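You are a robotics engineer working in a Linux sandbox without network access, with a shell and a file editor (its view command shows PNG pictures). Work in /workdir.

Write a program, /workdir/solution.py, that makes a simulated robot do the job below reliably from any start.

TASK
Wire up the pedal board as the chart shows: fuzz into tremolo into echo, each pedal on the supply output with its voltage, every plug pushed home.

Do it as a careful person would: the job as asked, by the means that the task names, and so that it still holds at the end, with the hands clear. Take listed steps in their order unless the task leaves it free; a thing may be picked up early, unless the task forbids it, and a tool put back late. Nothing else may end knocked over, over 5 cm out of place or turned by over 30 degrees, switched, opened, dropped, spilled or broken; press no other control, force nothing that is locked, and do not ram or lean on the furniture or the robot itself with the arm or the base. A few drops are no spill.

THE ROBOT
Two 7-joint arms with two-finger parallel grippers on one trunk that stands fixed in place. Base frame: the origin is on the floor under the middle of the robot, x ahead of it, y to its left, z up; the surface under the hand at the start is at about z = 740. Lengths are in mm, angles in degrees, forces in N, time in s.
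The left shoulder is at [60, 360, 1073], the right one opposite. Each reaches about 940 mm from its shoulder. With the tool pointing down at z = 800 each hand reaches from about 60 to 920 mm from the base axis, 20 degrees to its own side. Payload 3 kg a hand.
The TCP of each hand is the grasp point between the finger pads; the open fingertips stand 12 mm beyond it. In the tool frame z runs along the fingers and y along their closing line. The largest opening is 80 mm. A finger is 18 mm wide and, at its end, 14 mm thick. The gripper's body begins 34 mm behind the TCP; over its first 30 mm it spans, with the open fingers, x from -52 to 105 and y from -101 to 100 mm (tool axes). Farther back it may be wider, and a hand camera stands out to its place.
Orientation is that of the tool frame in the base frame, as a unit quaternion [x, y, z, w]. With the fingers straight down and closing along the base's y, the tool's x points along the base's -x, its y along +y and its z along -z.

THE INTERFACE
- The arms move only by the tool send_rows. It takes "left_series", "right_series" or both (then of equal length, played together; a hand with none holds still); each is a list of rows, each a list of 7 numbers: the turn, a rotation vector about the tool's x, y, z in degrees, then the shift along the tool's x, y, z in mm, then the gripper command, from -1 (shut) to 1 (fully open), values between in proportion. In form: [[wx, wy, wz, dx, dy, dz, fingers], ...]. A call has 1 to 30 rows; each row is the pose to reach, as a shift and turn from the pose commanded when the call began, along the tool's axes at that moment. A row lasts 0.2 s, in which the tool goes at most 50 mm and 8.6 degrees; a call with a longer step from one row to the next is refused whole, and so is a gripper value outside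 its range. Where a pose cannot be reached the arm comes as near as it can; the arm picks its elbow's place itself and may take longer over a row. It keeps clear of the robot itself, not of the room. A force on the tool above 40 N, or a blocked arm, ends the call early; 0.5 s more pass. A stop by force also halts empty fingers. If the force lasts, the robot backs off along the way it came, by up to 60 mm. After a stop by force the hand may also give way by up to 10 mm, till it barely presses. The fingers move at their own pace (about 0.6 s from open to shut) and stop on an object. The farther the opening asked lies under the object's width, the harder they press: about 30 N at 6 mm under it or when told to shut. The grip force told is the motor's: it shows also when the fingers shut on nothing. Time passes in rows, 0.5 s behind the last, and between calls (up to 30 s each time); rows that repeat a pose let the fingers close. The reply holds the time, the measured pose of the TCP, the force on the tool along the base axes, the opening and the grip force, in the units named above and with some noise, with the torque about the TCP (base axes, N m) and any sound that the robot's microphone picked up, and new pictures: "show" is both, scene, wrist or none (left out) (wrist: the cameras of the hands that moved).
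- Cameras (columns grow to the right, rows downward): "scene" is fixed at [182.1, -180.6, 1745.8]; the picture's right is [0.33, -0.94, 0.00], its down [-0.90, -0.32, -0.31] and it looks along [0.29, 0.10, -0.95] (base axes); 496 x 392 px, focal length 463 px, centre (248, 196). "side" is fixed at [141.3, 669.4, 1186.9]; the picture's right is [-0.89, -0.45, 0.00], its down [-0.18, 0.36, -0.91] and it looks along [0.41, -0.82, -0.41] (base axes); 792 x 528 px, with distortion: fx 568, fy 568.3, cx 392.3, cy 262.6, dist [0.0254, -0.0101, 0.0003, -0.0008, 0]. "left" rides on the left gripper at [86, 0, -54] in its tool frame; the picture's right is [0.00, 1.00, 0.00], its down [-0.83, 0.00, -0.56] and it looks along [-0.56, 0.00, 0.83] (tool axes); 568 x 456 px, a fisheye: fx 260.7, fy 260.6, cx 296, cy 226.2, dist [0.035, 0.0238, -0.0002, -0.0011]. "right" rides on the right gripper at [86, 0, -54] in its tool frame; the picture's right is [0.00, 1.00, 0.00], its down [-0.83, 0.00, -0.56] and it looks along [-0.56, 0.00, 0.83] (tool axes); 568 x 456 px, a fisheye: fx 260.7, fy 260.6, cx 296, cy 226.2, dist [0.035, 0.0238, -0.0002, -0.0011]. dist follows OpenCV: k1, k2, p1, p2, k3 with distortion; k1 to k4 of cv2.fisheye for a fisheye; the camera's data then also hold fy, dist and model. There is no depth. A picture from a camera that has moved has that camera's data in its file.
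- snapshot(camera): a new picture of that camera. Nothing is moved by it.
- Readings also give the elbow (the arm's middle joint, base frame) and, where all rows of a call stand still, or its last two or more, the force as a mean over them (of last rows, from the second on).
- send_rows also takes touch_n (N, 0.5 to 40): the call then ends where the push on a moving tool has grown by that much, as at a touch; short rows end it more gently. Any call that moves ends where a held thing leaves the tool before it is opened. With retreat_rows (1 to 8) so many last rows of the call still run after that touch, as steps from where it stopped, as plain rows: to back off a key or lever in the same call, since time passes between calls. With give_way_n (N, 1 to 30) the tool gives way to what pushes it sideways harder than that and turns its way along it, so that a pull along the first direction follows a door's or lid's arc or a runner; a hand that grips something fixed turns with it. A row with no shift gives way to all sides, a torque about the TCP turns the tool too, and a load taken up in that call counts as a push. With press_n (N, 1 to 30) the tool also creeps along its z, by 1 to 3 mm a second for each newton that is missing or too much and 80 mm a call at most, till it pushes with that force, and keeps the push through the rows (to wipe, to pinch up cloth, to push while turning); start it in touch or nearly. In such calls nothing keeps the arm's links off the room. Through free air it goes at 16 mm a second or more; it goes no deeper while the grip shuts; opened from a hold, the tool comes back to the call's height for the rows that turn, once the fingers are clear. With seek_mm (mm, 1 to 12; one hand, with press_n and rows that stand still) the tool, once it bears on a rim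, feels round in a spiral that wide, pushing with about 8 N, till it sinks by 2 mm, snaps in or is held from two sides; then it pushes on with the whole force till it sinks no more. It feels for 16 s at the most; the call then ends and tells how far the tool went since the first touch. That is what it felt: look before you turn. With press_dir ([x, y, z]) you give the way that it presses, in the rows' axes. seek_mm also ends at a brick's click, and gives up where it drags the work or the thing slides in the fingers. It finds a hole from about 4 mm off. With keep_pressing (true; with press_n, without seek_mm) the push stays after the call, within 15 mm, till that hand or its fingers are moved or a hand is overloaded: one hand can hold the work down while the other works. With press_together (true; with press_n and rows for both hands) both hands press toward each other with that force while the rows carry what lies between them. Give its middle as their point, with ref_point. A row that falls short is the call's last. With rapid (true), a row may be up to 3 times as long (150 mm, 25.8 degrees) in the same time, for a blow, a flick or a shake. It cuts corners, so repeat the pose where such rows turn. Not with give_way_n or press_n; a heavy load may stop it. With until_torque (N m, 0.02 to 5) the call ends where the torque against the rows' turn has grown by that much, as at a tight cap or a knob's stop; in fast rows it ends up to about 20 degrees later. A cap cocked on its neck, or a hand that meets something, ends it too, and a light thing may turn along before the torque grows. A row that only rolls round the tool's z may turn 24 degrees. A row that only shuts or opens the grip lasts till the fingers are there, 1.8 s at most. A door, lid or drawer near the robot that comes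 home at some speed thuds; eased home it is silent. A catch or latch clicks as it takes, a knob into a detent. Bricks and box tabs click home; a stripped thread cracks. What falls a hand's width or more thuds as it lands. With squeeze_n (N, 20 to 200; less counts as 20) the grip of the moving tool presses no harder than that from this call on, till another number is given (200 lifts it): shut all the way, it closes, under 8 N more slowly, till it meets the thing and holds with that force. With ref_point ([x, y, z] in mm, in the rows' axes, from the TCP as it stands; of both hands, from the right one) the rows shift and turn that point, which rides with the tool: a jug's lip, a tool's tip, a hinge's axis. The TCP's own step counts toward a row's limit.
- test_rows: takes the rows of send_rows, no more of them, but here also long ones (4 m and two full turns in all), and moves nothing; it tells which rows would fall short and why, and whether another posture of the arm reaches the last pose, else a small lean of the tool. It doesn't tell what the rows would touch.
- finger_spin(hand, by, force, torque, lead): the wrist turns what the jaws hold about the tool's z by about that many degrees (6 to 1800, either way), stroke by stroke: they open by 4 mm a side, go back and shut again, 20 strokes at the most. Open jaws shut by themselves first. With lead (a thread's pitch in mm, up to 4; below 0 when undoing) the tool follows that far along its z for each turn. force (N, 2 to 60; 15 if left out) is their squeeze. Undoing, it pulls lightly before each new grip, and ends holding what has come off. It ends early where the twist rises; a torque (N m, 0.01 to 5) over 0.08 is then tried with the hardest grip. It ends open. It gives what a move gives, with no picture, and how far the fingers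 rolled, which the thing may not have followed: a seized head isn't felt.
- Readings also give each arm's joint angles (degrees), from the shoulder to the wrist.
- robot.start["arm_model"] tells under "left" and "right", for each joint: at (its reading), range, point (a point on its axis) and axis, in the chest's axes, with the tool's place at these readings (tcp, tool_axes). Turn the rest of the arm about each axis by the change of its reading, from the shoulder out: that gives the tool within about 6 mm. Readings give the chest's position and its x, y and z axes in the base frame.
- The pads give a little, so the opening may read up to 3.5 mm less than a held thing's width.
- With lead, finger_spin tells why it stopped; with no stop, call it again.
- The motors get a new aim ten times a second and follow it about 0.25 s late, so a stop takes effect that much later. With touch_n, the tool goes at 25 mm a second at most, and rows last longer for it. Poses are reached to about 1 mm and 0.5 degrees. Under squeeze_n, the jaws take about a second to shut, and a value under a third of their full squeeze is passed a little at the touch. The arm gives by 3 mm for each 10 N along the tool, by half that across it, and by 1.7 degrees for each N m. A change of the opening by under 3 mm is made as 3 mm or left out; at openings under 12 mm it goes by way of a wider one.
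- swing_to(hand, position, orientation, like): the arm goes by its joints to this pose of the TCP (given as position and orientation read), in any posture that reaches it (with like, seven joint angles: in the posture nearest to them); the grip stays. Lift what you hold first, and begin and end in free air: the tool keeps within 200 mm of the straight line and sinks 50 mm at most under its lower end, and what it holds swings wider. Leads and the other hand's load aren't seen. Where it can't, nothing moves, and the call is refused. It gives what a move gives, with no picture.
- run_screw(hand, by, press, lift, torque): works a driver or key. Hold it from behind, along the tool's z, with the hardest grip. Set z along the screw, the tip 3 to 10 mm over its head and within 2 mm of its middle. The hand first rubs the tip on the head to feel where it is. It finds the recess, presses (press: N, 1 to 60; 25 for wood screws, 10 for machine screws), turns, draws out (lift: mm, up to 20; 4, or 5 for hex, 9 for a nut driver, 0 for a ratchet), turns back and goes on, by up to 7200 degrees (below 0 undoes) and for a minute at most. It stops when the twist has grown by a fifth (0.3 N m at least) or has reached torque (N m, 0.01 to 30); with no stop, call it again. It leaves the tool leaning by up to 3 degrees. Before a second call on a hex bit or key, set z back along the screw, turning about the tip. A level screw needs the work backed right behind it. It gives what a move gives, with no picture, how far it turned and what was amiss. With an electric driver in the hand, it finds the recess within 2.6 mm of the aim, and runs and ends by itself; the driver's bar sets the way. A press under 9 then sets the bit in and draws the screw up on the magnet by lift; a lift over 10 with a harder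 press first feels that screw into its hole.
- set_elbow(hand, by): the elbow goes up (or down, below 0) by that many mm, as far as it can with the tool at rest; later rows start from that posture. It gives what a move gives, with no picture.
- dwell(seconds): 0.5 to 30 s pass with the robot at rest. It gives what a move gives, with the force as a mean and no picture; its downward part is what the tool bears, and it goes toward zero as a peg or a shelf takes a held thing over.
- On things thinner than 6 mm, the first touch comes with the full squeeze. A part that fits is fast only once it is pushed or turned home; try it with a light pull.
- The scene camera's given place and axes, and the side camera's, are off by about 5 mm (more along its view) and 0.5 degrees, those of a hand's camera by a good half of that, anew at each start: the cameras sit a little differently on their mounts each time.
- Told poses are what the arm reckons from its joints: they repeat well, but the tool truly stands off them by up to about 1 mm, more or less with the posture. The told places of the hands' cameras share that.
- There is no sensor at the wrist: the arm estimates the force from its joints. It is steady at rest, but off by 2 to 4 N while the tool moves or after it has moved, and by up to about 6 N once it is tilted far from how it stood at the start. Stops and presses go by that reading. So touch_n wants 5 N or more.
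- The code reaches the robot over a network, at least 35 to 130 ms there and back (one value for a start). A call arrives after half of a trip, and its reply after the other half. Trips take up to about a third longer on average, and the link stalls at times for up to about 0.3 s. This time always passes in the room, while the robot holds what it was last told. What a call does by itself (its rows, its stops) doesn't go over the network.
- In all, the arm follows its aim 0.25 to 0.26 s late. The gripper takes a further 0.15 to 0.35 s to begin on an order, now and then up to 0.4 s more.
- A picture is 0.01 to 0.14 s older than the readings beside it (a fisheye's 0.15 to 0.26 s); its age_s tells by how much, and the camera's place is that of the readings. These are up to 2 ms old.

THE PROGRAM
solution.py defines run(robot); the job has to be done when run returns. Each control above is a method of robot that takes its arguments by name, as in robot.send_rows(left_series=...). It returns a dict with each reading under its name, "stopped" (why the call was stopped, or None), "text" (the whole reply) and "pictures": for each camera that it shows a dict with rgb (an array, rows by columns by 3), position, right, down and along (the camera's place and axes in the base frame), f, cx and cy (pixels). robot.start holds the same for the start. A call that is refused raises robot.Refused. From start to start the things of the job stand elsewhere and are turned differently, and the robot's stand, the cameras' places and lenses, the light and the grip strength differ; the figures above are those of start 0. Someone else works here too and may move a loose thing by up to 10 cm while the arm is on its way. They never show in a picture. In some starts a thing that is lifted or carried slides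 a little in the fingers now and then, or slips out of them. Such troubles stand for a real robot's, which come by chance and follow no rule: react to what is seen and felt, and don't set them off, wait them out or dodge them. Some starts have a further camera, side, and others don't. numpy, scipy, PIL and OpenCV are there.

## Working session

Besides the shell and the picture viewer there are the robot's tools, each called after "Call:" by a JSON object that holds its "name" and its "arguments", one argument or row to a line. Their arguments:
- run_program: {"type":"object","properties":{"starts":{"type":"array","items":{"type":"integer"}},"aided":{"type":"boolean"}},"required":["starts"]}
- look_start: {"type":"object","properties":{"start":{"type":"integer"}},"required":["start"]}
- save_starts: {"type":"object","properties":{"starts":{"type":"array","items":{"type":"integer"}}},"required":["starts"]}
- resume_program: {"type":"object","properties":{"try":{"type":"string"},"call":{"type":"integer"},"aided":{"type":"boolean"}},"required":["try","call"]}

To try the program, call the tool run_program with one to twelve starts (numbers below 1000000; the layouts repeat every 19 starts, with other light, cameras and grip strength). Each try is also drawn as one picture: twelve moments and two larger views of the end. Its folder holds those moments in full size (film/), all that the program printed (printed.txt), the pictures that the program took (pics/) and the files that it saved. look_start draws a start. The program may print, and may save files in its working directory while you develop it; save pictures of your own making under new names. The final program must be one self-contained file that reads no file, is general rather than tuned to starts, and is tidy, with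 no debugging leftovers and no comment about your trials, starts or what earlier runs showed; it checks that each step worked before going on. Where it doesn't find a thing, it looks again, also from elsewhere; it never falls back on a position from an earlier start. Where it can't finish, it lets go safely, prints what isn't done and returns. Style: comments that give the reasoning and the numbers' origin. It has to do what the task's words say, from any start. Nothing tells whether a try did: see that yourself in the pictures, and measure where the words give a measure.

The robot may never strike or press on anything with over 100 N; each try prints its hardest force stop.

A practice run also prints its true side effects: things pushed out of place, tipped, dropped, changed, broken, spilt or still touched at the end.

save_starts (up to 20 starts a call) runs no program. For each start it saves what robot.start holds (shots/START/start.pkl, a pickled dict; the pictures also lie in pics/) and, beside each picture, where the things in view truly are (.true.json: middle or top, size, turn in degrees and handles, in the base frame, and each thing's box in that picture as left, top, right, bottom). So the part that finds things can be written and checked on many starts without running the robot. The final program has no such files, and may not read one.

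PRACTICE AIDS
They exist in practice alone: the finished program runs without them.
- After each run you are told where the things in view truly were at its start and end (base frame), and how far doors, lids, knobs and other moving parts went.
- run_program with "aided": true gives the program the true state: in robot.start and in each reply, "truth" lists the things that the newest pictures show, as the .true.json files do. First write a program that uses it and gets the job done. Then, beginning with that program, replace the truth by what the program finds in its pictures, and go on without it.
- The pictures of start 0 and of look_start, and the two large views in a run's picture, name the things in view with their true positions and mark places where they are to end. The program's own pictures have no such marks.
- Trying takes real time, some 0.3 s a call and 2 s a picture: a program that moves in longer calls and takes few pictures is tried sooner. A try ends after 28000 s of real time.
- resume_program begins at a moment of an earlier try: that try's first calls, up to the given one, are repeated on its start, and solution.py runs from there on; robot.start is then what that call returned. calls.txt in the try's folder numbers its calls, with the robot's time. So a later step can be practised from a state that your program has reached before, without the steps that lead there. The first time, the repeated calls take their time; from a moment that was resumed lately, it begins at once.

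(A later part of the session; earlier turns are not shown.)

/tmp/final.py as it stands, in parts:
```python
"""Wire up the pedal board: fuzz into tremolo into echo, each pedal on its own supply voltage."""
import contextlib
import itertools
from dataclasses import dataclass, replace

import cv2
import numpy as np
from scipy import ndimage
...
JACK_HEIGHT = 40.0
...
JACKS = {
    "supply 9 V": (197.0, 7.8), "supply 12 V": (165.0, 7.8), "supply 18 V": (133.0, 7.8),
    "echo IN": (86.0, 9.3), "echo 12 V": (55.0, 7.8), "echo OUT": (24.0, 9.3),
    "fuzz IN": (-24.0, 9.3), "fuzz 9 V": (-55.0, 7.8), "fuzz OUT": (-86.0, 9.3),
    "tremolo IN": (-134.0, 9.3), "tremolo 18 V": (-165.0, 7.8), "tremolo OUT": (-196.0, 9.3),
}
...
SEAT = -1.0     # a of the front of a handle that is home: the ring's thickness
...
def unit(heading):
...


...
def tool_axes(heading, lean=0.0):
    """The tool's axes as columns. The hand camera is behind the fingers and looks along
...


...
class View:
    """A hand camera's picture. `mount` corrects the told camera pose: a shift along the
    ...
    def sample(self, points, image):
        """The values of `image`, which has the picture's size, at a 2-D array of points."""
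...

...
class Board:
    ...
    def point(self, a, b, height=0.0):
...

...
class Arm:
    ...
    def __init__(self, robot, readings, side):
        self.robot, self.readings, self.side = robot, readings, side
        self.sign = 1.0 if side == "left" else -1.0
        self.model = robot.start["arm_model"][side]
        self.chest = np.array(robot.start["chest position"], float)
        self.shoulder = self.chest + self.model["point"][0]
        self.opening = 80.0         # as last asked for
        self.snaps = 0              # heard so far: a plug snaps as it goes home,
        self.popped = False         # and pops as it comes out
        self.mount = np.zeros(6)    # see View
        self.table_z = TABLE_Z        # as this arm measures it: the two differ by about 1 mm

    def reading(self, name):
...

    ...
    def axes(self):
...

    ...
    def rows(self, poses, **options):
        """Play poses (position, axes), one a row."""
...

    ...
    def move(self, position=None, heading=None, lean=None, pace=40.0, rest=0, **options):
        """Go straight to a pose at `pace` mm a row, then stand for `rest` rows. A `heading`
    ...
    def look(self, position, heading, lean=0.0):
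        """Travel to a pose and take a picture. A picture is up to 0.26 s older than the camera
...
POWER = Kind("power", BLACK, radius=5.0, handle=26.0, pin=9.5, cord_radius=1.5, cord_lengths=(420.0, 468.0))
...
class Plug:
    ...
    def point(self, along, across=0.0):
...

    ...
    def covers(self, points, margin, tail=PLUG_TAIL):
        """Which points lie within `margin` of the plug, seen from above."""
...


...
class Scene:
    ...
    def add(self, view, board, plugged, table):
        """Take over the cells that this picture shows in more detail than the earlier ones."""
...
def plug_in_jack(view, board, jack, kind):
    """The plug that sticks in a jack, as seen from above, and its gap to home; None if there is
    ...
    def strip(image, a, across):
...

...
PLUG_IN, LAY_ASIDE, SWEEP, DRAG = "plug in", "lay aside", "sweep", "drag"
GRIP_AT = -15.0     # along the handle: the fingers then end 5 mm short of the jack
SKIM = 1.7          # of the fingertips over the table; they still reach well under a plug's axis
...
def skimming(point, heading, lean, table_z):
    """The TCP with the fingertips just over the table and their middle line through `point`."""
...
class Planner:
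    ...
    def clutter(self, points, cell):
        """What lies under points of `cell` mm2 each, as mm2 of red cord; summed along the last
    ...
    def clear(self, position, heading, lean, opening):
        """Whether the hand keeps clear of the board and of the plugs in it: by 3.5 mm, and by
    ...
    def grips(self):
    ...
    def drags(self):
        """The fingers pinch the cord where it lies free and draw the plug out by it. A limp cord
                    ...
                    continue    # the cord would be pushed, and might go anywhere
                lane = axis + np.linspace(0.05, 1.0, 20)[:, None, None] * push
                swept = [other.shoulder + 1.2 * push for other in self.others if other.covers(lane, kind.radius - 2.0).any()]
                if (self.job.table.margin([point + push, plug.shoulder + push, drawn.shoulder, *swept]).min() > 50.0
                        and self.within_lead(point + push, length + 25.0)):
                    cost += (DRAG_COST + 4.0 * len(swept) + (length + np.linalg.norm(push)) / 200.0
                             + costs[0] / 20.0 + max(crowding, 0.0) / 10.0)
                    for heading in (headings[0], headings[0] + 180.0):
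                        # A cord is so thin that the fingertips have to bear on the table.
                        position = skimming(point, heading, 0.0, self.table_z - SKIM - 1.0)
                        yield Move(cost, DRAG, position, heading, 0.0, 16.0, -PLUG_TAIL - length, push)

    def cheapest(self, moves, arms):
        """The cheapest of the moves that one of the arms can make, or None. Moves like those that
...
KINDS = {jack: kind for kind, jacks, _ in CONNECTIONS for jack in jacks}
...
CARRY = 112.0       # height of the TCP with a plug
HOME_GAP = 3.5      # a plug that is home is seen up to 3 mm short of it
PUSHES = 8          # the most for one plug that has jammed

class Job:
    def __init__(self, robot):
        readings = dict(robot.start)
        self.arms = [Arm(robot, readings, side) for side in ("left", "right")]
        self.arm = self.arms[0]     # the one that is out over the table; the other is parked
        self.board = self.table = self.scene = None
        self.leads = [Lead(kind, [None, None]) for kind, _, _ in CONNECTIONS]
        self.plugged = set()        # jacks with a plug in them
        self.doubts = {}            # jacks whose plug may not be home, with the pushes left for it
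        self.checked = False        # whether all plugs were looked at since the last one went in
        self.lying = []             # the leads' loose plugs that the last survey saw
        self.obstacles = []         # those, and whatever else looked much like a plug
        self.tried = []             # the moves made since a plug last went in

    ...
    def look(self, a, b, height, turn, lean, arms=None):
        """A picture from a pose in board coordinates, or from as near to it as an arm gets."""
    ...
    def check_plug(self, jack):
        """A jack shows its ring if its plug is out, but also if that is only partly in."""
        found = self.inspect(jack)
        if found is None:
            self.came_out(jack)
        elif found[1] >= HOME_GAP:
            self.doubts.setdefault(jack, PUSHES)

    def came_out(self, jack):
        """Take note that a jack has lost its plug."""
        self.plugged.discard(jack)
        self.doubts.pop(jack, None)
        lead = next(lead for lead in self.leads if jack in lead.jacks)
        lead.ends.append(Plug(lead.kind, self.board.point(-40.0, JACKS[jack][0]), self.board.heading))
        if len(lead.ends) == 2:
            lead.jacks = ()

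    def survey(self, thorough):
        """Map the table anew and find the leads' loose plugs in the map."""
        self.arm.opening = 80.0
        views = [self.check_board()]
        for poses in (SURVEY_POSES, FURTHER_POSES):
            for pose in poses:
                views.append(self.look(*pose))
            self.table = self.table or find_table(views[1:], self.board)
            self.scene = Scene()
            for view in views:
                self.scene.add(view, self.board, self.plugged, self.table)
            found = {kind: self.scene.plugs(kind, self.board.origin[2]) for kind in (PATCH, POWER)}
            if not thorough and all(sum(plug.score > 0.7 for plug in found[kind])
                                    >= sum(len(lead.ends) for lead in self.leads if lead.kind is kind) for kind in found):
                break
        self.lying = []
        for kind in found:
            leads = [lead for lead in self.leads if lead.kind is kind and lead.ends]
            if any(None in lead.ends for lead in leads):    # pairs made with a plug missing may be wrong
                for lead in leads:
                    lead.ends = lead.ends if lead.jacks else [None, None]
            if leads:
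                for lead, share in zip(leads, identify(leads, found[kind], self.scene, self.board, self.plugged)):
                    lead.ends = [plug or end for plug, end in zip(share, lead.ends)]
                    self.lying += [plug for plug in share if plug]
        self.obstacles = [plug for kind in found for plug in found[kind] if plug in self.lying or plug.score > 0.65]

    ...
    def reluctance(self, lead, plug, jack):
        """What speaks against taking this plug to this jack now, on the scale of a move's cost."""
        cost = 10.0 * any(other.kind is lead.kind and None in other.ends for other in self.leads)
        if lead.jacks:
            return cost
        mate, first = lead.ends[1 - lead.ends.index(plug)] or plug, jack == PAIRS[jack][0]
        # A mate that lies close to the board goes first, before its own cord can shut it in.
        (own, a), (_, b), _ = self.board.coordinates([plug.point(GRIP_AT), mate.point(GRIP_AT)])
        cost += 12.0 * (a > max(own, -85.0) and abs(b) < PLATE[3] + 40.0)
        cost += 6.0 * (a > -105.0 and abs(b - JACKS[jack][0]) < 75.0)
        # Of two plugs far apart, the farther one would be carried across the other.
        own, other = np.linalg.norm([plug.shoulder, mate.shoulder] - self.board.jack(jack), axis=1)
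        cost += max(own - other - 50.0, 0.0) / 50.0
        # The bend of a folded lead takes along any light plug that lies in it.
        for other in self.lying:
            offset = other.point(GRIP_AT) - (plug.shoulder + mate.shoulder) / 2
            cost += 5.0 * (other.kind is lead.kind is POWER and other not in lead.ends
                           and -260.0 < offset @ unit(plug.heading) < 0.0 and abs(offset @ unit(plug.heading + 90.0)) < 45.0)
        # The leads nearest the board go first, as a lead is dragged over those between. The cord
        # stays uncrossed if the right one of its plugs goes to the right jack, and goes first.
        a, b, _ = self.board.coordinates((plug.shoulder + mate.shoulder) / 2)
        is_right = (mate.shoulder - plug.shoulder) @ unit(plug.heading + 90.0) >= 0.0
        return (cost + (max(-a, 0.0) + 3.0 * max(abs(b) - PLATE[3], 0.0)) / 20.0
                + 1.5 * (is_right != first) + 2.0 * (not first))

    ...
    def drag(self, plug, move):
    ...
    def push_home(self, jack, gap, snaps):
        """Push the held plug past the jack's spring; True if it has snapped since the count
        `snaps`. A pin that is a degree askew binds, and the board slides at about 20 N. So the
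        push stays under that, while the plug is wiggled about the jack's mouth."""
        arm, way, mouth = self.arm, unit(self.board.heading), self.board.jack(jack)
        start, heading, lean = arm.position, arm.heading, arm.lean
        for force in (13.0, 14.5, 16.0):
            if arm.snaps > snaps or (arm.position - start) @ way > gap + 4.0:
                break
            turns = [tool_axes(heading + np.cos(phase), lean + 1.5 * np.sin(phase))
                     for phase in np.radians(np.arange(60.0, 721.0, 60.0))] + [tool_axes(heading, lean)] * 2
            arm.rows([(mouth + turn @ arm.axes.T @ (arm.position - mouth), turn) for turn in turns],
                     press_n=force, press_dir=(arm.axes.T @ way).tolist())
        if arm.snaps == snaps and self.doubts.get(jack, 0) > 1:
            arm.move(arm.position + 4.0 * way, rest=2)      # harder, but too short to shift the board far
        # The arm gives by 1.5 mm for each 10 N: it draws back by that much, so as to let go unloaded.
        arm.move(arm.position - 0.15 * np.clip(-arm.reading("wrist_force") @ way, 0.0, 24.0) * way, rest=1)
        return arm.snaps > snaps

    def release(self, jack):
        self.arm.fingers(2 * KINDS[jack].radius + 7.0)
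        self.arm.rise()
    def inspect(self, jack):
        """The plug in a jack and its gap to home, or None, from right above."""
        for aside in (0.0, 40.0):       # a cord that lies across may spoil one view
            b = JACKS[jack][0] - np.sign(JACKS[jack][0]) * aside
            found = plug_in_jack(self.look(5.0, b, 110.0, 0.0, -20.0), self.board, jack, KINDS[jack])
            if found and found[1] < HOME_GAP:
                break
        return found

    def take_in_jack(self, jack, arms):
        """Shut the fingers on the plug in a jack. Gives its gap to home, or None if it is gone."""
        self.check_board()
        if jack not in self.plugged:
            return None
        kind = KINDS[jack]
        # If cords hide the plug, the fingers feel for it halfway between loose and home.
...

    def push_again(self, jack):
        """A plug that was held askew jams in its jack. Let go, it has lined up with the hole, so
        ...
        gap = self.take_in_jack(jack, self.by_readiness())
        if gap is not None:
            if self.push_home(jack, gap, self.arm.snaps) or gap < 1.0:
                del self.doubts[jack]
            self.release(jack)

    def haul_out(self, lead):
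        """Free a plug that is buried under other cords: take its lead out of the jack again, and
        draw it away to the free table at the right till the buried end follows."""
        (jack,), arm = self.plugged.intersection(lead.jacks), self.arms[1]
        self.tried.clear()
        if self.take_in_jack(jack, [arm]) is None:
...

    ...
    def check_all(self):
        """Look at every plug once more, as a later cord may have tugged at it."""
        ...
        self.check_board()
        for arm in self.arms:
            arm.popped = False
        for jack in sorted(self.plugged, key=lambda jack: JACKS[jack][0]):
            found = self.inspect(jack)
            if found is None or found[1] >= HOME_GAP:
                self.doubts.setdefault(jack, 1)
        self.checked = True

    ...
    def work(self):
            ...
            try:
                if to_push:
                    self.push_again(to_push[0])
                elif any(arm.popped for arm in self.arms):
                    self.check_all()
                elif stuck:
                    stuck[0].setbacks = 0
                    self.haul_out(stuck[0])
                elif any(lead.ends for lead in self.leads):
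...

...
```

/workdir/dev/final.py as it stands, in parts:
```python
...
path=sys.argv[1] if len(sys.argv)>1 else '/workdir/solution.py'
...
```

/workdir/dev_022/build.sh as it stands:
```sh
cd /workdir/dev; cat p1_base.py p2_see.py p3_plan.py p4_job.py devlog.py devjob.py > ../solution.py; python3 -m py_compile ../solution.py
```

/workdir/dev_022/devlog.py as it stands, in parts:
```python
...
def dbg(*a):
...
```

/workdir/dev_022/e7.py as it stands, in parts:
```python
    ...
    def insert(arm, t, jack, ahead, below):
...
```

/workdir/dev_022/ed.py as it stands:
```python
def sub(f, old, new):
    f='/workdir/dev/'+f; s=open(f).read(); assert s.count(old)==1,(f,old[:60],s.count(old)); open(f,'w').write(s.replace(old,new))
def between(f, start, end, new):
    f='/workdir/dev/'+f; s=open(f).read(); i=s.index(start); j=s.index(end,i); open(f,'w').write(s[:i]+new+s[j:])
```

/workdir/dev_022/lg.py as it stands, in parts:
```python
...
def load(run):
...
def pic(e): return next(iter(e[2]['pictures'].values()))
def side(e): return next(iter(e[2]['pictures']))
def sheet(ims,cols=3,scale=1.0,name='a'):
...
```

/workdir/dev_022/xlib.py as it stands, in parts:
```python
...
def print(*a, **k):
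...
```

View /workdir/view/a.png

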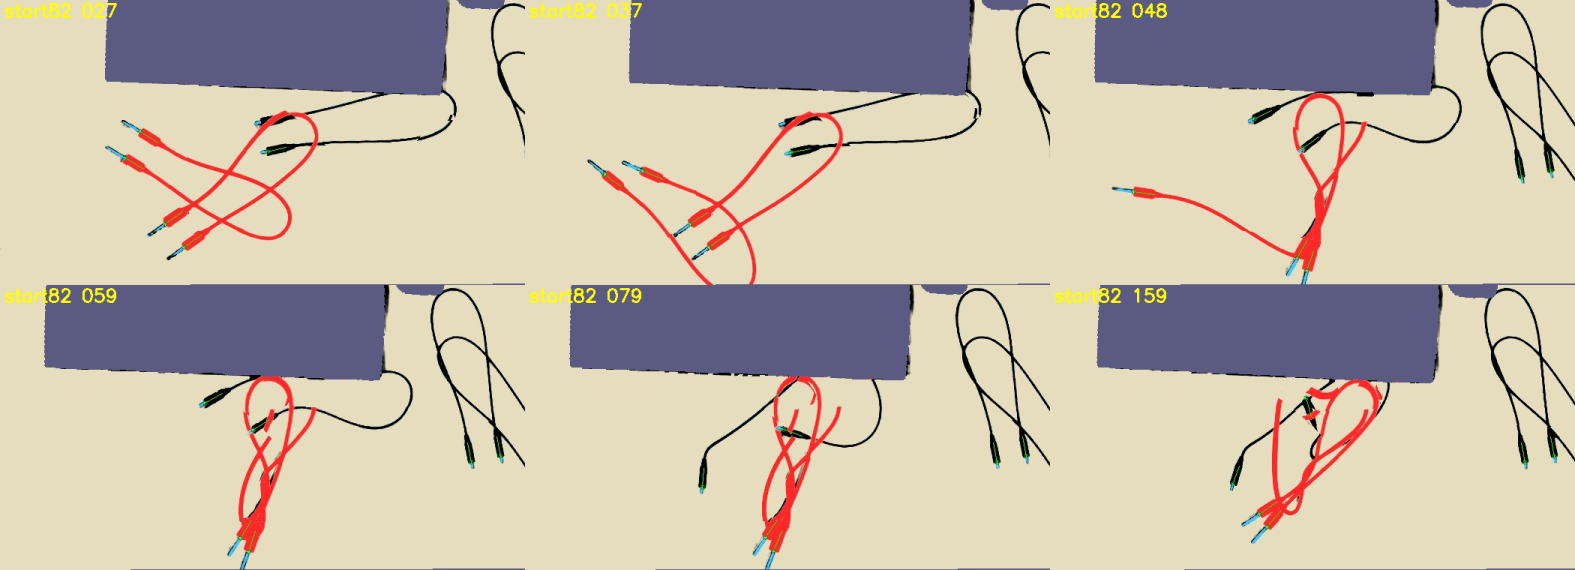

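```bash
cd /workdir/dev; cat > _e.py <<'E'
from ed import *
sub('p3_plan.py','''                        # A cord is so thin that the fingertips have to bear on the table.
                        position = skimming(point, heading, 0.0, self.table_z - SKIM - 1.0)
''','''                        # The fingertips have to get 2 mm under the cord's axis, which is at the table.
                        position = skimming(point, heading, 0.0, self.table_z - SKIM + kind.cord_radius - 2.0)
''')
sub('p4_job.py','''        self.doubts = {} ''','''        self.latched = set()        # those that were heard to snap, with no pop from any since
        self.doubts = {} ''')
sub('p4_job.py','''        self.plugged.discard(jack)
''','''        self.plugged.discard(jack)
        self.latched.discard(jack)
''')
sub('p4_job.py','''0.0, 24.0) * way, rest=1)
        return arm.snaps > snaps
''','''0.0, 24.0) * way, rest=1)
        if arm.snaps > snaps:
            self.latched.add(jack)
        return arm.snaps > snaps
''')
sub('p4_job.py','''            if self.push_home(jack, gap, self.arm.snaps) or gap < 1.0:
''','''            # A plug that was only hidden from view has snapped before, and can't snap again.
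            if self.push_home(jack, gap, self.arm.snaps) or gap < 1.0 or jack in self.latched:
''')
sub('p4_job.py','''        for arm in self.arms:
            arm.popped = False
''','''        for arm in self.arms:
            if arm.popped:
                self.latched.clear()
            arm.popped = False
''')
sub('p4_job.py','''            if found is None or found[1] >= HOME_GAP:
                self.doubts.setdefault(jack, 1)
''','''            if found is None or found[1] >= HOME_GAP:
                self.doubts.setdefault(jack, 1)
''')
sub('p1_base.py','TABLE_Z        # as this arm','TABLE_Z      # as this arm')
E
python3 _e.py; python3 final.py /tmp/final.py; awk 'length>120 {print FILENAME": "FNR": "$0}' /tmp/final.py
```

```text
1636 lines; longest 132
/tmp/final.py: 772:     plug = Plug(kind, board.point(shoulder, middle + b[column] - across[0], JACK_HEIGHT), board.heading, match[row, column])
/tmp/final.py: 893:         under = sum(self.clutter(line + side * (opening / 2 - 0.5 + 15.0 * across) * sideways, 1.85) for side in (1.0, -1.0))
/tmp/final.py: 929:         places += [(GRIP_AT, 0, side * extra / 2, extra, extra / 8.0) for extra in (6.0, 13.0, 22.0) for side in (1, -1)]
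/tmp/final.py: 969:                     for turn, lean in ((180.0, 0.0), (180.0, 10.0), (180.0, 20.0), (0.0, 0.0), (0.0, -10.0), (0.0, -20.0)):
/tmp/final.py: 996:                 swept = [other.shoulder + 1.2 * push for other in self.others if other.covers(lane, kind.radius - 2.0).any()]
/tmp/final.py: 1028:             return self.cheapest((move for move in self.grips() if move.purpose == LAY_ASIDE and move.cost < 10.0), arms)
/tmp/final.py: 1031:             move = min(filter(None, (move, self.cheapest(self.drags(), arms))), key=lambda move: move.cost, default=None)
/tmp/final.py: 1207:                                     >= sum(len(lead.ends) for lead in self.leads if lead.kind is kind) for kind in found):
/tmp/final.py: 1236:         seen = replace(near[0], shoulder=near[0].point(-plug.kind.radius * abs(sight @ unit(near[0].heading) / sight[2])))
/tmp/final.py: 1283:                            and -260.0 < offset @ unit(plug.heading) < 0.0 and abs(offset @ unit(plug.heading + 90.0)) < 45.0)
/tmp/final.py: 1467:         plug, gap = self.inspect(jack) or (Plug(kind, self.board.point(-5.0, JACKS[jack][0], JACK_HEIGHT), self.board.heading), 4.0)
/tmp/final.py: 1513:         lead.ends = [Plug(lead.kind, np.r_[arm.position[:2], arm.table_z] + along * unit(arm.heading), arm.heading + turn)
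```

```bash
cd /workdir/dev; cat > _e.py <<'E'
from ed import *
sub('p4_job.py','''                if to_push:
                    self.push_again(to_push[0])
                elif any(arm.popped for arm in self.arms):
                    self.check_all()
''','''                if any(arm.popped for arm in self.arms):
                    self.check_all()
                elif to_push:
                    self.push_again(to_push[0])
''')
sub('p4_job.py','''                self.doubts.setdefault(jack, 1)
''','''                self.doubts.setdefault(jack, 1 if found is None else PUSHES)
''')
sub('p2_see.py','''    plug = Plug(kind, board.point(shoulder, middle + b[column] - across[0], JACK_HEIGHT), board.heading, match[row, column])
    return plug, face - 2.0 - shoulder''','''    position = board.point(shoulder, middle + b[column] - across[0], JACK_HEIGHT)
    return Plug(kind, position, board.heading, match[row, column]), face - 2.0 - shoulder''')
sub('p3_plan.py','''        under = sum(self.clutter(line + side * (opening / 2 - 0.5 + 15.0 * across) * sideways, 1.85) for side in (1.0, -1.0))
''','''        finger = (opening / 2 - 0.5 + 15.0 * across) * sideways
        under = self.clutter(line + finger, 1.85) + self.clutter(line - finger, 1.85)
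''')
sub('p3_plan.py','''        places += [(GRIP_AT, 0, side * extra / 2, extra, extra / 8.0) for extra in (6.0, 13.0, 22.0) for side in (1, -1)]
''','''        places += [(GRIP_AT, 0, side * extra / 2, extra, extra / 8.0)
                   for extra in (6.0, 13.0, 22.0) for side in (1.0, -1.0)]
''')
sub('p3_plan.py','''                    for turn, lean in ((180.0, 0.0), (180.0, 10.0), (180.0, 20.0), (0.0, 0.0), (0.0, -10.0), (0.0, -20.0)):
''','''                    for turn, lean in ((180.0, 0.0), (180.0, 10.0), (180.0, 20.0),
                                       (0.0, 0.0), (0.0, -10.0), (0.0, -20.0)):
''')
sub('p3_plan.py','''                swept = [other.shoulder + 1.2 * push for other in self.others if other.covers(lane, kind.radius - 2.0).any()]
''','''                swept = [other.shoulder + 1.2 * push for other in self.others
                         if other.covers(lane, kind.radius - 2.0).any()]
''')
sub('p3_plan.py','''            return self.cheapest((move for move in self.grips() if move.purpose == LAY_ASIDE and move.cost < 10.0), arms)
''','''            easy = [move for move in self.grips() if move.purpose == LAY_ASIDE and move.cost < 10.0]
            return self.cheapest(easy, arms)
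''')
sub('p3_plan.py','''            move = min(filter(None, (move, self.cheapest(self.drags(), arms))), key=lambda move: move.cost, default=None)
''','''            drag = self.cheapest(self.drags(), arms)
            if move is None or drag and drag.cost < move.cost:
                return drag
''')
sub('p4_job.py','''            if not thorough and all(sum(plug.score > 0.7 for plug in found[kind])
                                    >= sum(len(lead.ends) for lead in self.leads if lead.kind is kind) for kind in found):
                break
''','''            loose = [lead.kind for lead in self.leads for _ in lead.ends]
            sure = [kind for kind in found for plug in found[kind] if plug.score > 0.7]
            if not thorough and all(sure.count(kind) >= loose.count(kind) for kind in found):
                break
''')
sub('p4_job.py','''        seen = replace(near[0], shoulder=near[0].point(-plug.kind.radius * abs(sight @ unit(near[0].heading) / sight[2])))
''','''        overhang = plug.kind.radius * abs(sight @ unit(near[0].heading) / sight[2])
        seen = replace(near[0], shoulder=near[0].point(-overhang))
''')
sub('p4_job.py','''            cost += 5.0 * (other.kind is lead.kind is POWER and other not in lead.ends
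                           and -260.0 < offset @ unit(plug.heading) < 0.0 and abs(offset @ unit(plug.heading + 90.0)) < 45.0)
''','''            in_bend = -260.0 < offset @ unit(plug.heading) < 0.0 and abs(offset @ unit(plug.heading + 90.0)) < 45.0
            cost += 5.0 * (in_bend and other.kind is lead.kind is POWER and other not in lead.ends)
''')
sub('p4_job.py','''        plug, gap = self.inspect(jack) or (Plug(kind, self.board.point(-5.0, JACKS[jack][0], JACK_HEIGHT), self.board.heading), 4.0)
''','''        halfway = Plug(kind, self.board.point(SEAT - 4.0, JACKS[jack][0], JACK_HEIGHT), self.board.heading)
        plug, gap = self.inspect(jack) or (halfway, 4.0)
''')
sub('p4_job.py','''        lead.ends = [Plug(lead.kind, np.r_[arm.position[:2], arm.table_z] + along * unit(arm.heading), arm.heading + turn)
''','''        below = np.r_[arm.position[:2], arm.table_z]
        lead.ends = [Plug(lead.kind, below + along * unit(arm.heading), arm.heading + turn)
''')
sub('p1_base.py','''"""Wire up the pedal board: fuzz into tremolo into echo, each pedal on its own supply voltage."""
''','''"""Wire up the pedal board: fuzz into tremolo into echo, each pedal on its own supply voltage.

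The hand cameras find the board and are calibrated on the rings of its jacks. Then each step maps
the table, finds the loose plugs and makes one move: it plugs one in, or first frees it from its
neighbours. A plug counts as home once it is heard to snap, and all are looked at in the end.
"""
''')
E
python3 _e.py; python3 final.py /tmp/final.py; sh build.sh
cat > home.py <<'E'
# usage: python3 home.py < lines "start: r x y r x y ... " ; depth residuals of the ten plugs and their jack assignment
import sys,re,numpy as np
from scipy.optimize import least_squares
J={"s9":197,"s12":165,"s18":133,"eIN":86,"e12":55,"f9":-55,"fOUT":-86,"tIN":-134,"t18":-165,"tOUT":-196}
order=sorted(J,key=J.get)
for l in sys.stdin:
    if not l.strip(): continue
    name,rest=l.split(':'); v=np.array(rest.replace(',',' ').split(),float).reshape(10,2)   # 4 red then 6 black, in lead pairs
    rank=np.argsort(np.argsort(v[:,1])); names=[order[r] for r in rank]
    P=np.array([[-3.4 if i<4 else -13.8,J[n]] for i,n in enumerate(names)])
    def f(p): c,s=np.cos(p[2]),np.sin(p[2]); return ((v-p[:2])@np.array([[c,-s],[s,c]])-P).ravel()
    r=least_squares(f,[*v.mean(0),0]).fun.reshape(10,2)
    pairs={frozenset(names[i:i+2]) for i in range(0,10,2)}
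    ok=pairs=={frozenset(p) for p in (("tIN","fOUT"),("tOUT","eIN"),("s9","f9"),("s12","e12"),("s18","t18"))}
    print(name,'wiring ok' if ok else ('WRONG',names),'depth off %.1f..%.1f'%(r[:,0].min(),r[:,0].max()),'side %.1f'%abs(r[:,1]).max())
E
python3 home.py <<'E'
91: 653 98 639 -184 645 -74 643 -122 646 177 641 67 648 209 636 -43 631 -153 644 145
93: 637 37 616 -245 625 -135 621 -183 633 116 625 6 636 148 617 -103 631 84 608 -213
80: 574 -123 579 -171 554 48 586 -232 536 126 548 16 533 157 560 -93 572 -203 540 93
83: 611 -137 611 -185 610 35 611 -247 599 114 600 4 599 146 600 -106 601 -216 599 81
82: 539 -130 541 -82 536 -191 550 90 546 201 533 -50 541 137 527 -160 539 60 544 170
85: 645 -245 648 -293 635 -73 652 -355 620 5 626 -105 618 37 633 -215 622 -27 640 -324
86: 652 62 697 -216 687 -155 679 -108 629 139 647 30 624 170 664 -78 634 107 681 -187
89: 541 -184 538 -231 553 -12 533 -293 551 99 533 -152 541 -42 549 68 525 -261 546 36
90: 649 -26 650 -74 642 146 652 -135 634 115 631 225 630 257 638 5 632 193 641 -105
76: 569 -198 552 83 562 -89 565 -137 537 161 544 51 535 193 550 -58 539 129 557 -168
77: 660 -211 653 -258 681 -40 646 -320 666 -69 680 40 684 71 653 -179 673 8 640 -288
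78: 684 -181 691 -229 661 -11 699 -290 640 66 655 -43 635 98 670 -152 685 -261 644 34
E
```

```text
1652 lines; longest 120
91 wiring ok depth off -0.7..0.4 side 0.4
93 wiring ok depth off -0.7..0.4 side 0.5
80 wiring ok depth off -1.0..0.4 side 0.6
83 wiring ok depth off -0.3..0.3 side 0.9
82 wiring ok depth off -1.2..0.7 side 0.6
85 wiring ok depth off -0.5..0.4 side 0.4
86 wiring ok depth off -0.5..0.4 side 0.6
89 wiring ok depth off -0.4..0.3 side 0.6
90 wiring ok depth off -1.5..0.6 side 0.6
76 wiring ok depth off -0.4..0.4 side 0.6
77 wiring ok depth off -2.5..0.9 side 0.5
78 wiring ok depth off -0.3..0.2 side 0.4
```

```bash
cd /workdir/runs; grep -A9 -E "MOVE.*plug in.*supply 18 V" 022_start77/out.txt | cut -c1-170; grep INSPECT 022_start77/out.txt | tr '\n' ';'; echo; grep INSPECT 022_start90/out.txt | tr '\n' ';'; echo; grep INSPECT 022_start82/out.txt | tail -11| tr '\n' ';'; echo; grep -h INSPECT 021*/out.txt 019*/out.txt | awk '{print}' | sed -e 's/.*INSPECT //' | python3 -c "
import sys,re,numpy as np
R=[]
for l in sys.stdin:
    m=re.match(r'(.*?) (None|-?[\d.]+ [\d.]+) \[(.*)\]',l.strip())
    if m and m[2]!='None': R.append((m[1],float(m[2].split()[0]),*map(float,m[3].split())))
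for k in ('V','IN|OUT'):
    a=np.array([r[1:] for r in R if re.search(k,r[0])]); print(k,len(a),'gap',np.percentile(a[:,0],[0,5,50,95,99,100]),'true',np.percentile(a[:,1],[0,1,5,50,95,100]))
    print([r for r in R if re.search(k,r[0]) and r[2]<-1.3])
"; cd ../dev; python3 lg.py 022_start77 | tr ')' '\n' | grep "'in'" | tr '\n' ' '
```

```text
  MOVE 436 right plug in power (-105,73,94) -> supply 18 V cost 0.3 along -15.0 slant 0 lean 0.0 open 16 
    grasp short 0.1 width 8.3 force [-0.4  0.3 -0.2] 
    pre  8.3 [ 1.2 -0.1  1.3] [30.2 47.5  2.  90.2 -2.6 42.2 39.5]
      call 149 send_rows t 474.6 snap | stopped in row 3 (right hand): it sank and bears again, or is held from two sides; the commanded pose is now the measured one
    seek depth 7.3 off [-2.2  0.2  0.7] 1
  identify patch 2 of 2 cost 5 traces 0
  identify power 4 of 4 cost 3 traces 0
SURVEY 489 pic 61 board [ 670.3 -128.1] -5.9 a (-217,133,85) (-258,135,88) | o (-195,-388,153) (-177,-352,152) | o (-139,-483,-174) (-142,-444,-174) extra []
    option patch (-217,133,85) tremolo OUT 23.9 plug in 0.0
  MOVE 497 right plug in patch (-216,132,84) -> tremolo OUT cost 0.6 along -15.0 slant 0 lean 0.0 open 19 
    INSPECT tremolo OUT 9.2 0.92 ;    INSPECT tremolo OUT 9.5 0.93 ;    INSPECT supply 12 V None ;    INSPECT supply 12 V None ;    INSPECT echo 12 V 0.5 0.93 ;    INSPECT tremolo OUT 0.2 0.87 ;    INSPECT tremolo 18 V 1.8 0.82 ;    INSPECT tremolo IN None ;    INSPECT tremolo IN -0.2 0.72 ;    INSPECT fuzz OUT 0.2 0.84 ;    INSPECT fuzz 9 V 1.5 0.82 ;    INSPECT echo 12 V 1.0 0.93 ;    INSPECT echo IN 0.2 0.87 ;    INSPECT supply 18 V 3.0 0.93 ;    INSPECT supply 12 V -0.2 0.96 ;    INSPECT supply 9 V -0.5 0.89 ;
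    INSPECT tremolo OUT 0.0 0.86 ;    INSPECT tremolo 18 V 1.0 0.87 ;    INSPECT tremolo IN 0.0 0.87 ;    INSPECT fuzz OUT 0.2 0.86 ;    INSPECT fuzz 9 V 0.5 0.93 ;    INSPECT echo 12 V 0.0 0.94 ;    INSPECT echo IN 0.2 0.90 ;    INSPECT supply 18 V 0.0 0.93 ;    INSPECT supply 12 V -2.2 0.88 ;    INSPECT supply 9 V -0.2 0.94 ;
    INSPECT tremolo OUT 0.0 0.85 ;    INSPECT tremolo 18 V 0.5 0.89 ;    INSPECT tremolo IN -0.5 0.88 ;    INSPECT fuzz OUT 0.0 0.88 ;    INSPECT fuzz 9 V None ;    INSPECT fuzz 9 V -1.5 0.79 ;    INSPECT echo 12 V -3.8 0.79 ;    INSPECT echo IN -1.2 0.83 ;    INSPECT supply 18 V 1.2 0.96 ;    INSPECT supply 12 V 0.0 0.95 ;    INSPECT supply 9 V 0.0 0.95 ;
V 102 gap [-1.2   -0.2    0.2    4.89   5.998  6.   ] true [-8.1   -8.081 -4.425 -0.4    1.2    1.5  ]
[('tremolo 18 V', 1.8, -1.5, 0.5, -0.0), ('fuzz 9 V', 0.8, -1.4, 0.9, -0.0), ('supply 18 V', 0.0, -1.4, 0.5, -0.0), ('supply 12 V', 0.0, -2.0, 0.6, 1.0), ('supply 9 V', -0.5, -1.6, 0.7, -0.0), ('supply 18 V', 1.0, -3.0, 1.1, -0.3), ('supply 12 V', -1.2, -1.5, 1.2, -0.3), ('supply 9 V', 0.0, -2.1, 1.2, 0.7), ('tremolo 18 V', 1.0, -1.8, -1.1, -0.6), ('fuzz 9 V', 0.0, -1.7, -0.7, -0.6), ('echo 12 V', 0.0, -1.8, -1.2, -0.6), ('supply 18 V', 0.0, -2.0, -1.1, -0.6), ('supply 12 V', -0.2, -1.7, -0.7, -0.6), ('supply 9 V', -0.2, -1.6, -1.3, -0.6), ('tremolo 18 V', 5.0, -4.5, -0.6, -0.9), ('tremolo 18 V', 5.5, -4.5, -0.6, -0.9), ('supply 12 V', 6.0, -8.1, -0.9, -1.8), ('supply 12 V', 6.0, -8.1, -0.9, -1.8), ('supply 12 V', 5.0, -6.2, -1.3, -0.8), ('supply 12 V', 5.8, -6.2, -1.3, -0.8), ('echo 12 V', 0.2, -1.7, 0.6, -0.1), ('supply 18 V', 0.5, -1.6, 0.0, -0.1), ('supply 12 V', 0.0, -2.2, 0.3, 0.9), ('supply 9 V', 0.2, -1.8, 0.4, -0.1), ('tremolo 18 V', 0.2, -2.0, 0.1, -0.1), ('supply 18 V', 0.2, -1.8, -0.9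, -0.1), ('supply 9 V', 0.2, -1.7, 0.1, -0.1), ('fuzz 9 V', 2.2, -1.8, -0.3, -0.1)]
IN|OUT 69 gap [-2.    -0.92  -0.2    6.42   9.864 10.   ] true [-12.4  -12.4   -7.56  -0.6    0.72   1.3 ]
[('tremolo OUT', 0.8, -1.5, 1.3, -0.0), ('tremolo IN', 0.5, -1.4, 0.5, -0.0), ('echo IN', 1.5, -3.0, 0.1, -0.0), ('tremolo OUT', 1.8, -1.6, 0.8, 0.0), ('fuzz OUT', 0.0, -2.0, 1.4, -0.3), ('tremolo OUT', -0.2, -2.1, -1.2, -0.6), ('tremolo IN', -0.2, -2.0, -1.4, -0.6), ('fuzz OUT', -0.2, -2.1, -0.7, -0.6), ('echo IN', -0.8, -1.9, -0.4, -0.6), ('tremolo OUT', 9.5, -10.6, 1.0, -0.2), ('tremolo OUT', 9.8, -10.6, 1.0, -0.2), ('echo IN', 0.0, -1.4, -0.7, 0.2), ('echo IN', -0.5, -1.8, 0.7, -0.1), ('tremolo OUT', -0.5, -2.0, -0.1, -0.1), ('tremolo IN', -0.8, -1.9, -0.1, -0.1), ('fuzz OUT', -0.8, -2.0, -0.1, -0.1), ('echo IN', 9.5, -12.4, -0.9, 0.1), ('echo IN', 10.0, -12.4, -0.9, 0.1)]
, (64, 'in', 'r', 177 , (65, 'in', 'r', 178 , (102, 'in', 'l', 310 , (103, 'in', 'l', 311 , (141, 'in', 'r', 414 , (160, 'in', 'r', 478 , (161, 'in', 'r', 479 , (162, 'in', 'r', 480 , (163, 'in', 'r', 481 , (164, 'in', 'r', 482 , (165, 'in', 'r', 483 , (166, 'in', 'r', 484 , (167, 'in', 'r', 485 , (168, 'in', 'r', 486 , (169, 'in', 'l', 490 , (170, 'in', 'l', 491 
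```

```bash
cd /workdir/dev; python3 - <<'E'
from lg import *
import sys; sys.path.insert(0,'/workdir'); import importlib.util
sp=importlib.util.spec_from_file_location('f','/tmp/final.py'); S=importlib.util.module_from_spec(sp); sys.modules['f']=S; sp.loader.exec_module(S)
L=load('022_start77'); ims=[]
idx=[i for i,e in enumerate(L) if e[1]>149 and e[0] in('board','in')]
for i in [idx[0]]+idx[3::5]+[168]:
    e=L[i]; o,h,m=e[3][side(e)]; v=S.View(pic(e),m); B=S.Board(o,h)
    a=np.arange(20,-70,-0.25); b=np.arange(185,100,-0.25)
    im=np.ascontiguousarray(v.sample(B.point(a[:,None],b[None,:],40.0),v.rgb)); cv2.putText(im,f'{i} {e[0]} c{e[1]}',(5,20),0,0.6,(255,255,0),2); ims.append(im)
sheet(ims,4,0.9)
E
cat devres.py
```

```text
# ---- resume harness ----
import os as _os
def run(robot):
    spec = _pickle.load(open('/workdir/dev/resume.pkl', 'rb'))
    robot = Logged(robot); robot.start = {**spec['start'], **robot.start}
    job = Job(robot)
    for arm in job.arms:
        o, h, m = spec['extra'][arm.side]; arm.mount = m; arm.table_z = o[2]
    job.arm = next(a for a in job.arms if a.side == spec['side'])
    o, h, m = spec['extra'][spec['side']]; job.board = Board(o, h); job.plugged = set(spec['extra']['plugged'])
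    exec(spec['code'], globals(), {'job': job})
```

View /workdir/view/a.png

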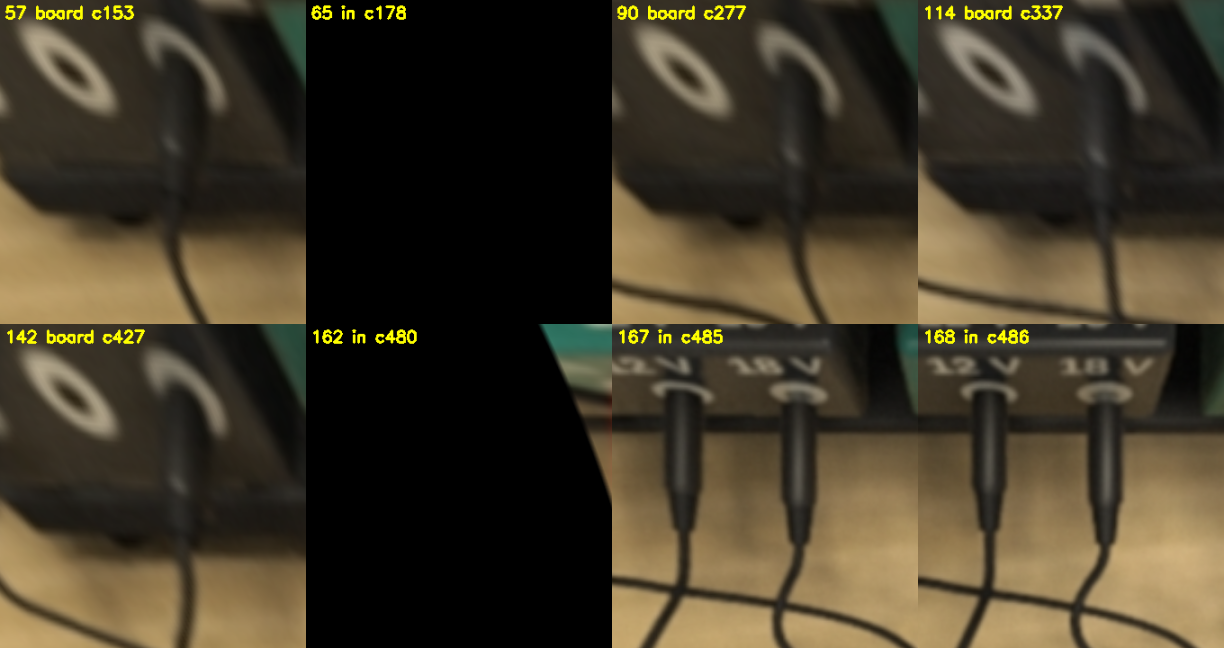

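```bash
cd /workdir/dev; cat > _e.py <<'E'
from ed import *
sub('p4_job.py','''HOME_GAP = 3.5      # a plug that is home is seen up to 3 mm short of it
''','''HOME_GAP = 1.2      # about as well as the gap under a handle can be seen
''')
sub('p4_job.py','''        self.latched = set()        # those that were heard to snap, with no pop from any since
''','''        self.latched = set()        # those that were heard to snap, with no pop from any since
''')
sub('p4_job.py','''        if found is None:
            self.came_out(jack)
        elif found[1] >= HOME_GAP:
            self.doubts.setdefault(jack, PUSHES)
''','''        if found is None:
            self.came_out(jack)
        else:
            self.judge(jack, found)

    def judge(self, jack, found):
        """Note what `inspect` found. A plug snaps some 3 mm before its seat, and a tug at its
        cord can draw it back that far; one that is hidden from view is pushed to make sure."""
        if found and abs(found[1]) < HOME_GAP:
            self.doubts.pop(jack, None)
        else:
            self.doubts.setdefault(jack, PUSHES if found and jack not in self.latched else 2)
''')
between('p4_job.py','''        for force in (13.0, 14.5, 16.0):''','''        # The arm gives by 1.5 mm''','''        for force in (13.0, 14.5, 16.0):
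            if (arm.position - start) @ way > gap + 4.0:
                break
            turns = [tool_axes(heading + np.cos(phase), lean + 1.5 * np.sin(phase))
                     for phase in np.radians(np.arange(60.0, 721.0, 60.0))] + [tool_axes(heading, lean)] * 2
            arm.rows([(mouth + turn @ arm.axes.T @ (arm.position - mouth), turn) for turn in turns],
                     press_n=force, press_dir=(arm.axes.T @ way).tolist())
            dbg('      push', force, round((arm.position - start) @ way - gap, 1), 'F', arm.reading("wrist_force"), arm.snaps - snaps)
            if arm.snaps > snaps or jack in self.latched:
                break
        if arm.snaps == snaps and self.doubts.get(jack, 0) > 1:
            arm.move(arm.position + 4.0 * way, rest=2)      # harder, but too short to shift the board far
            dbg('      stroke', round((arm.position - start) @ way - gap, 1), 'F', arm.reading("wrist_force"), arm.snaps - snaps)
''')
between('p4_job.py','''        for aside in (0.0, 40.0):''','''    def take_in_jack''','''        sightings = []
        for aside in (0.0, 40.0):       # a cord that lies across may spoil one view
            b = JACKS[jack][0] - np.sign(JACKS[jack][0]) * aside
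            found = plug_in_jack(self.look(5.0, b, 110.0, 0.0, -20.0), self.board, jack, KINDS[jack])
            self.note(); dbg('    INSPECT', jack, found and '%.1f %.2f' % (found[1], found[0].score), self.seated(jack))  #D
            if found and abs(found[1]) < HOME_GAP:
                return found
            sightings += [found] if found else []
        return max(sightings, key=lambda found: found[0].score, default=None)

''')
between('p4_job.py','''        if gap is not None:
            # A plug that was only hidden''','''    def haul_out''','''        if gap is not None:
            self.push_home(jack, gap, self.arm.snaps)
            self.release(jack)
            found = self.inspect(jack)
            self.judge(jack, found)
            # Where no gap can be made out, the snap and the push have to do.
            if jack in self.latched and (found is None or found[1] < 0.0):
                self.doubts.pop(jack, None)

''')
sub('p4_job.py','''            found = self.inspect(jack)
            if found is None or found[1] >= HOME_GAP:
                self.doubts.setdefault(jack, 1 if found is None else PUSHES)
''','''            self.judge(jack, self.inspect(jack))
''')
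E
python3 _e.py; python3 final.py /tmp/final.py; sh build.sh; grep -n -A16 "def push_again" p4_job.py; grep -n "HOME_GAP\|doubts" p4_job.py
```

```text
1665 lines; longest 120
463:    def push_again(self, jack):
464-        """A plug that was held askew jams in its jack. Let go, it has lined up with the hole, so
465-        take it anew and push."""
466-        self.doubts[jack] -= 1
467-        gap = self.take_in_jack(jack, self.by_readiness())
468-        if gap is not None:
469-            self.push_home(jack, gap, self.arm.snaps)
470-            self.release(jack)
471-            found = self.inspect(jack)
472-            self.judge(jack, found)
473-            # Where no gap can be made out, the snap and the push have to do.
474-            if jack in self.latched and (found is None or found[1] < 0.0):
475-                self.doubts.pop(jack, None)
476-
477-    def haul_out(self, lead):
478-        """Free a plug that is buried under other cords: take its lead out of the jack again, and
479-        draw it away to the free table at the right till the buried end follows."""
23:HOME_GAP = 1.2      # about as well as the gap under a handle can be seen
36:        self.doubts = {}            # jacks whose plug may not be home, with the pushes left for it
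129:        if found and abs(found[1]) < HOME_GAP:
130:            self.doubts.pop(jack, None)
132:            self.doubts.setdefault(jack, PUSHES if found and jack not in self.latched else 2)
139:        self.doubts.pop(jack, None)
392:            self.doubts[jack] = PUSHES
412:        if arm.snaps == snaps and self.doubts.get(jack, 0) > 1:
433:            if found and abs(found[1]) < HOME_GAP:
466:        self.doubts[jack] -= 1
475:                self.doubts.pop(jack, None)
488:            self.doubts[jack] = PUSHES
581:            to_push = [jack for jack, pushes in self.doubts.items() if pushes]
616:        undone += [f"the plug in {jack} may not be home" for jack in self.doubts]
```

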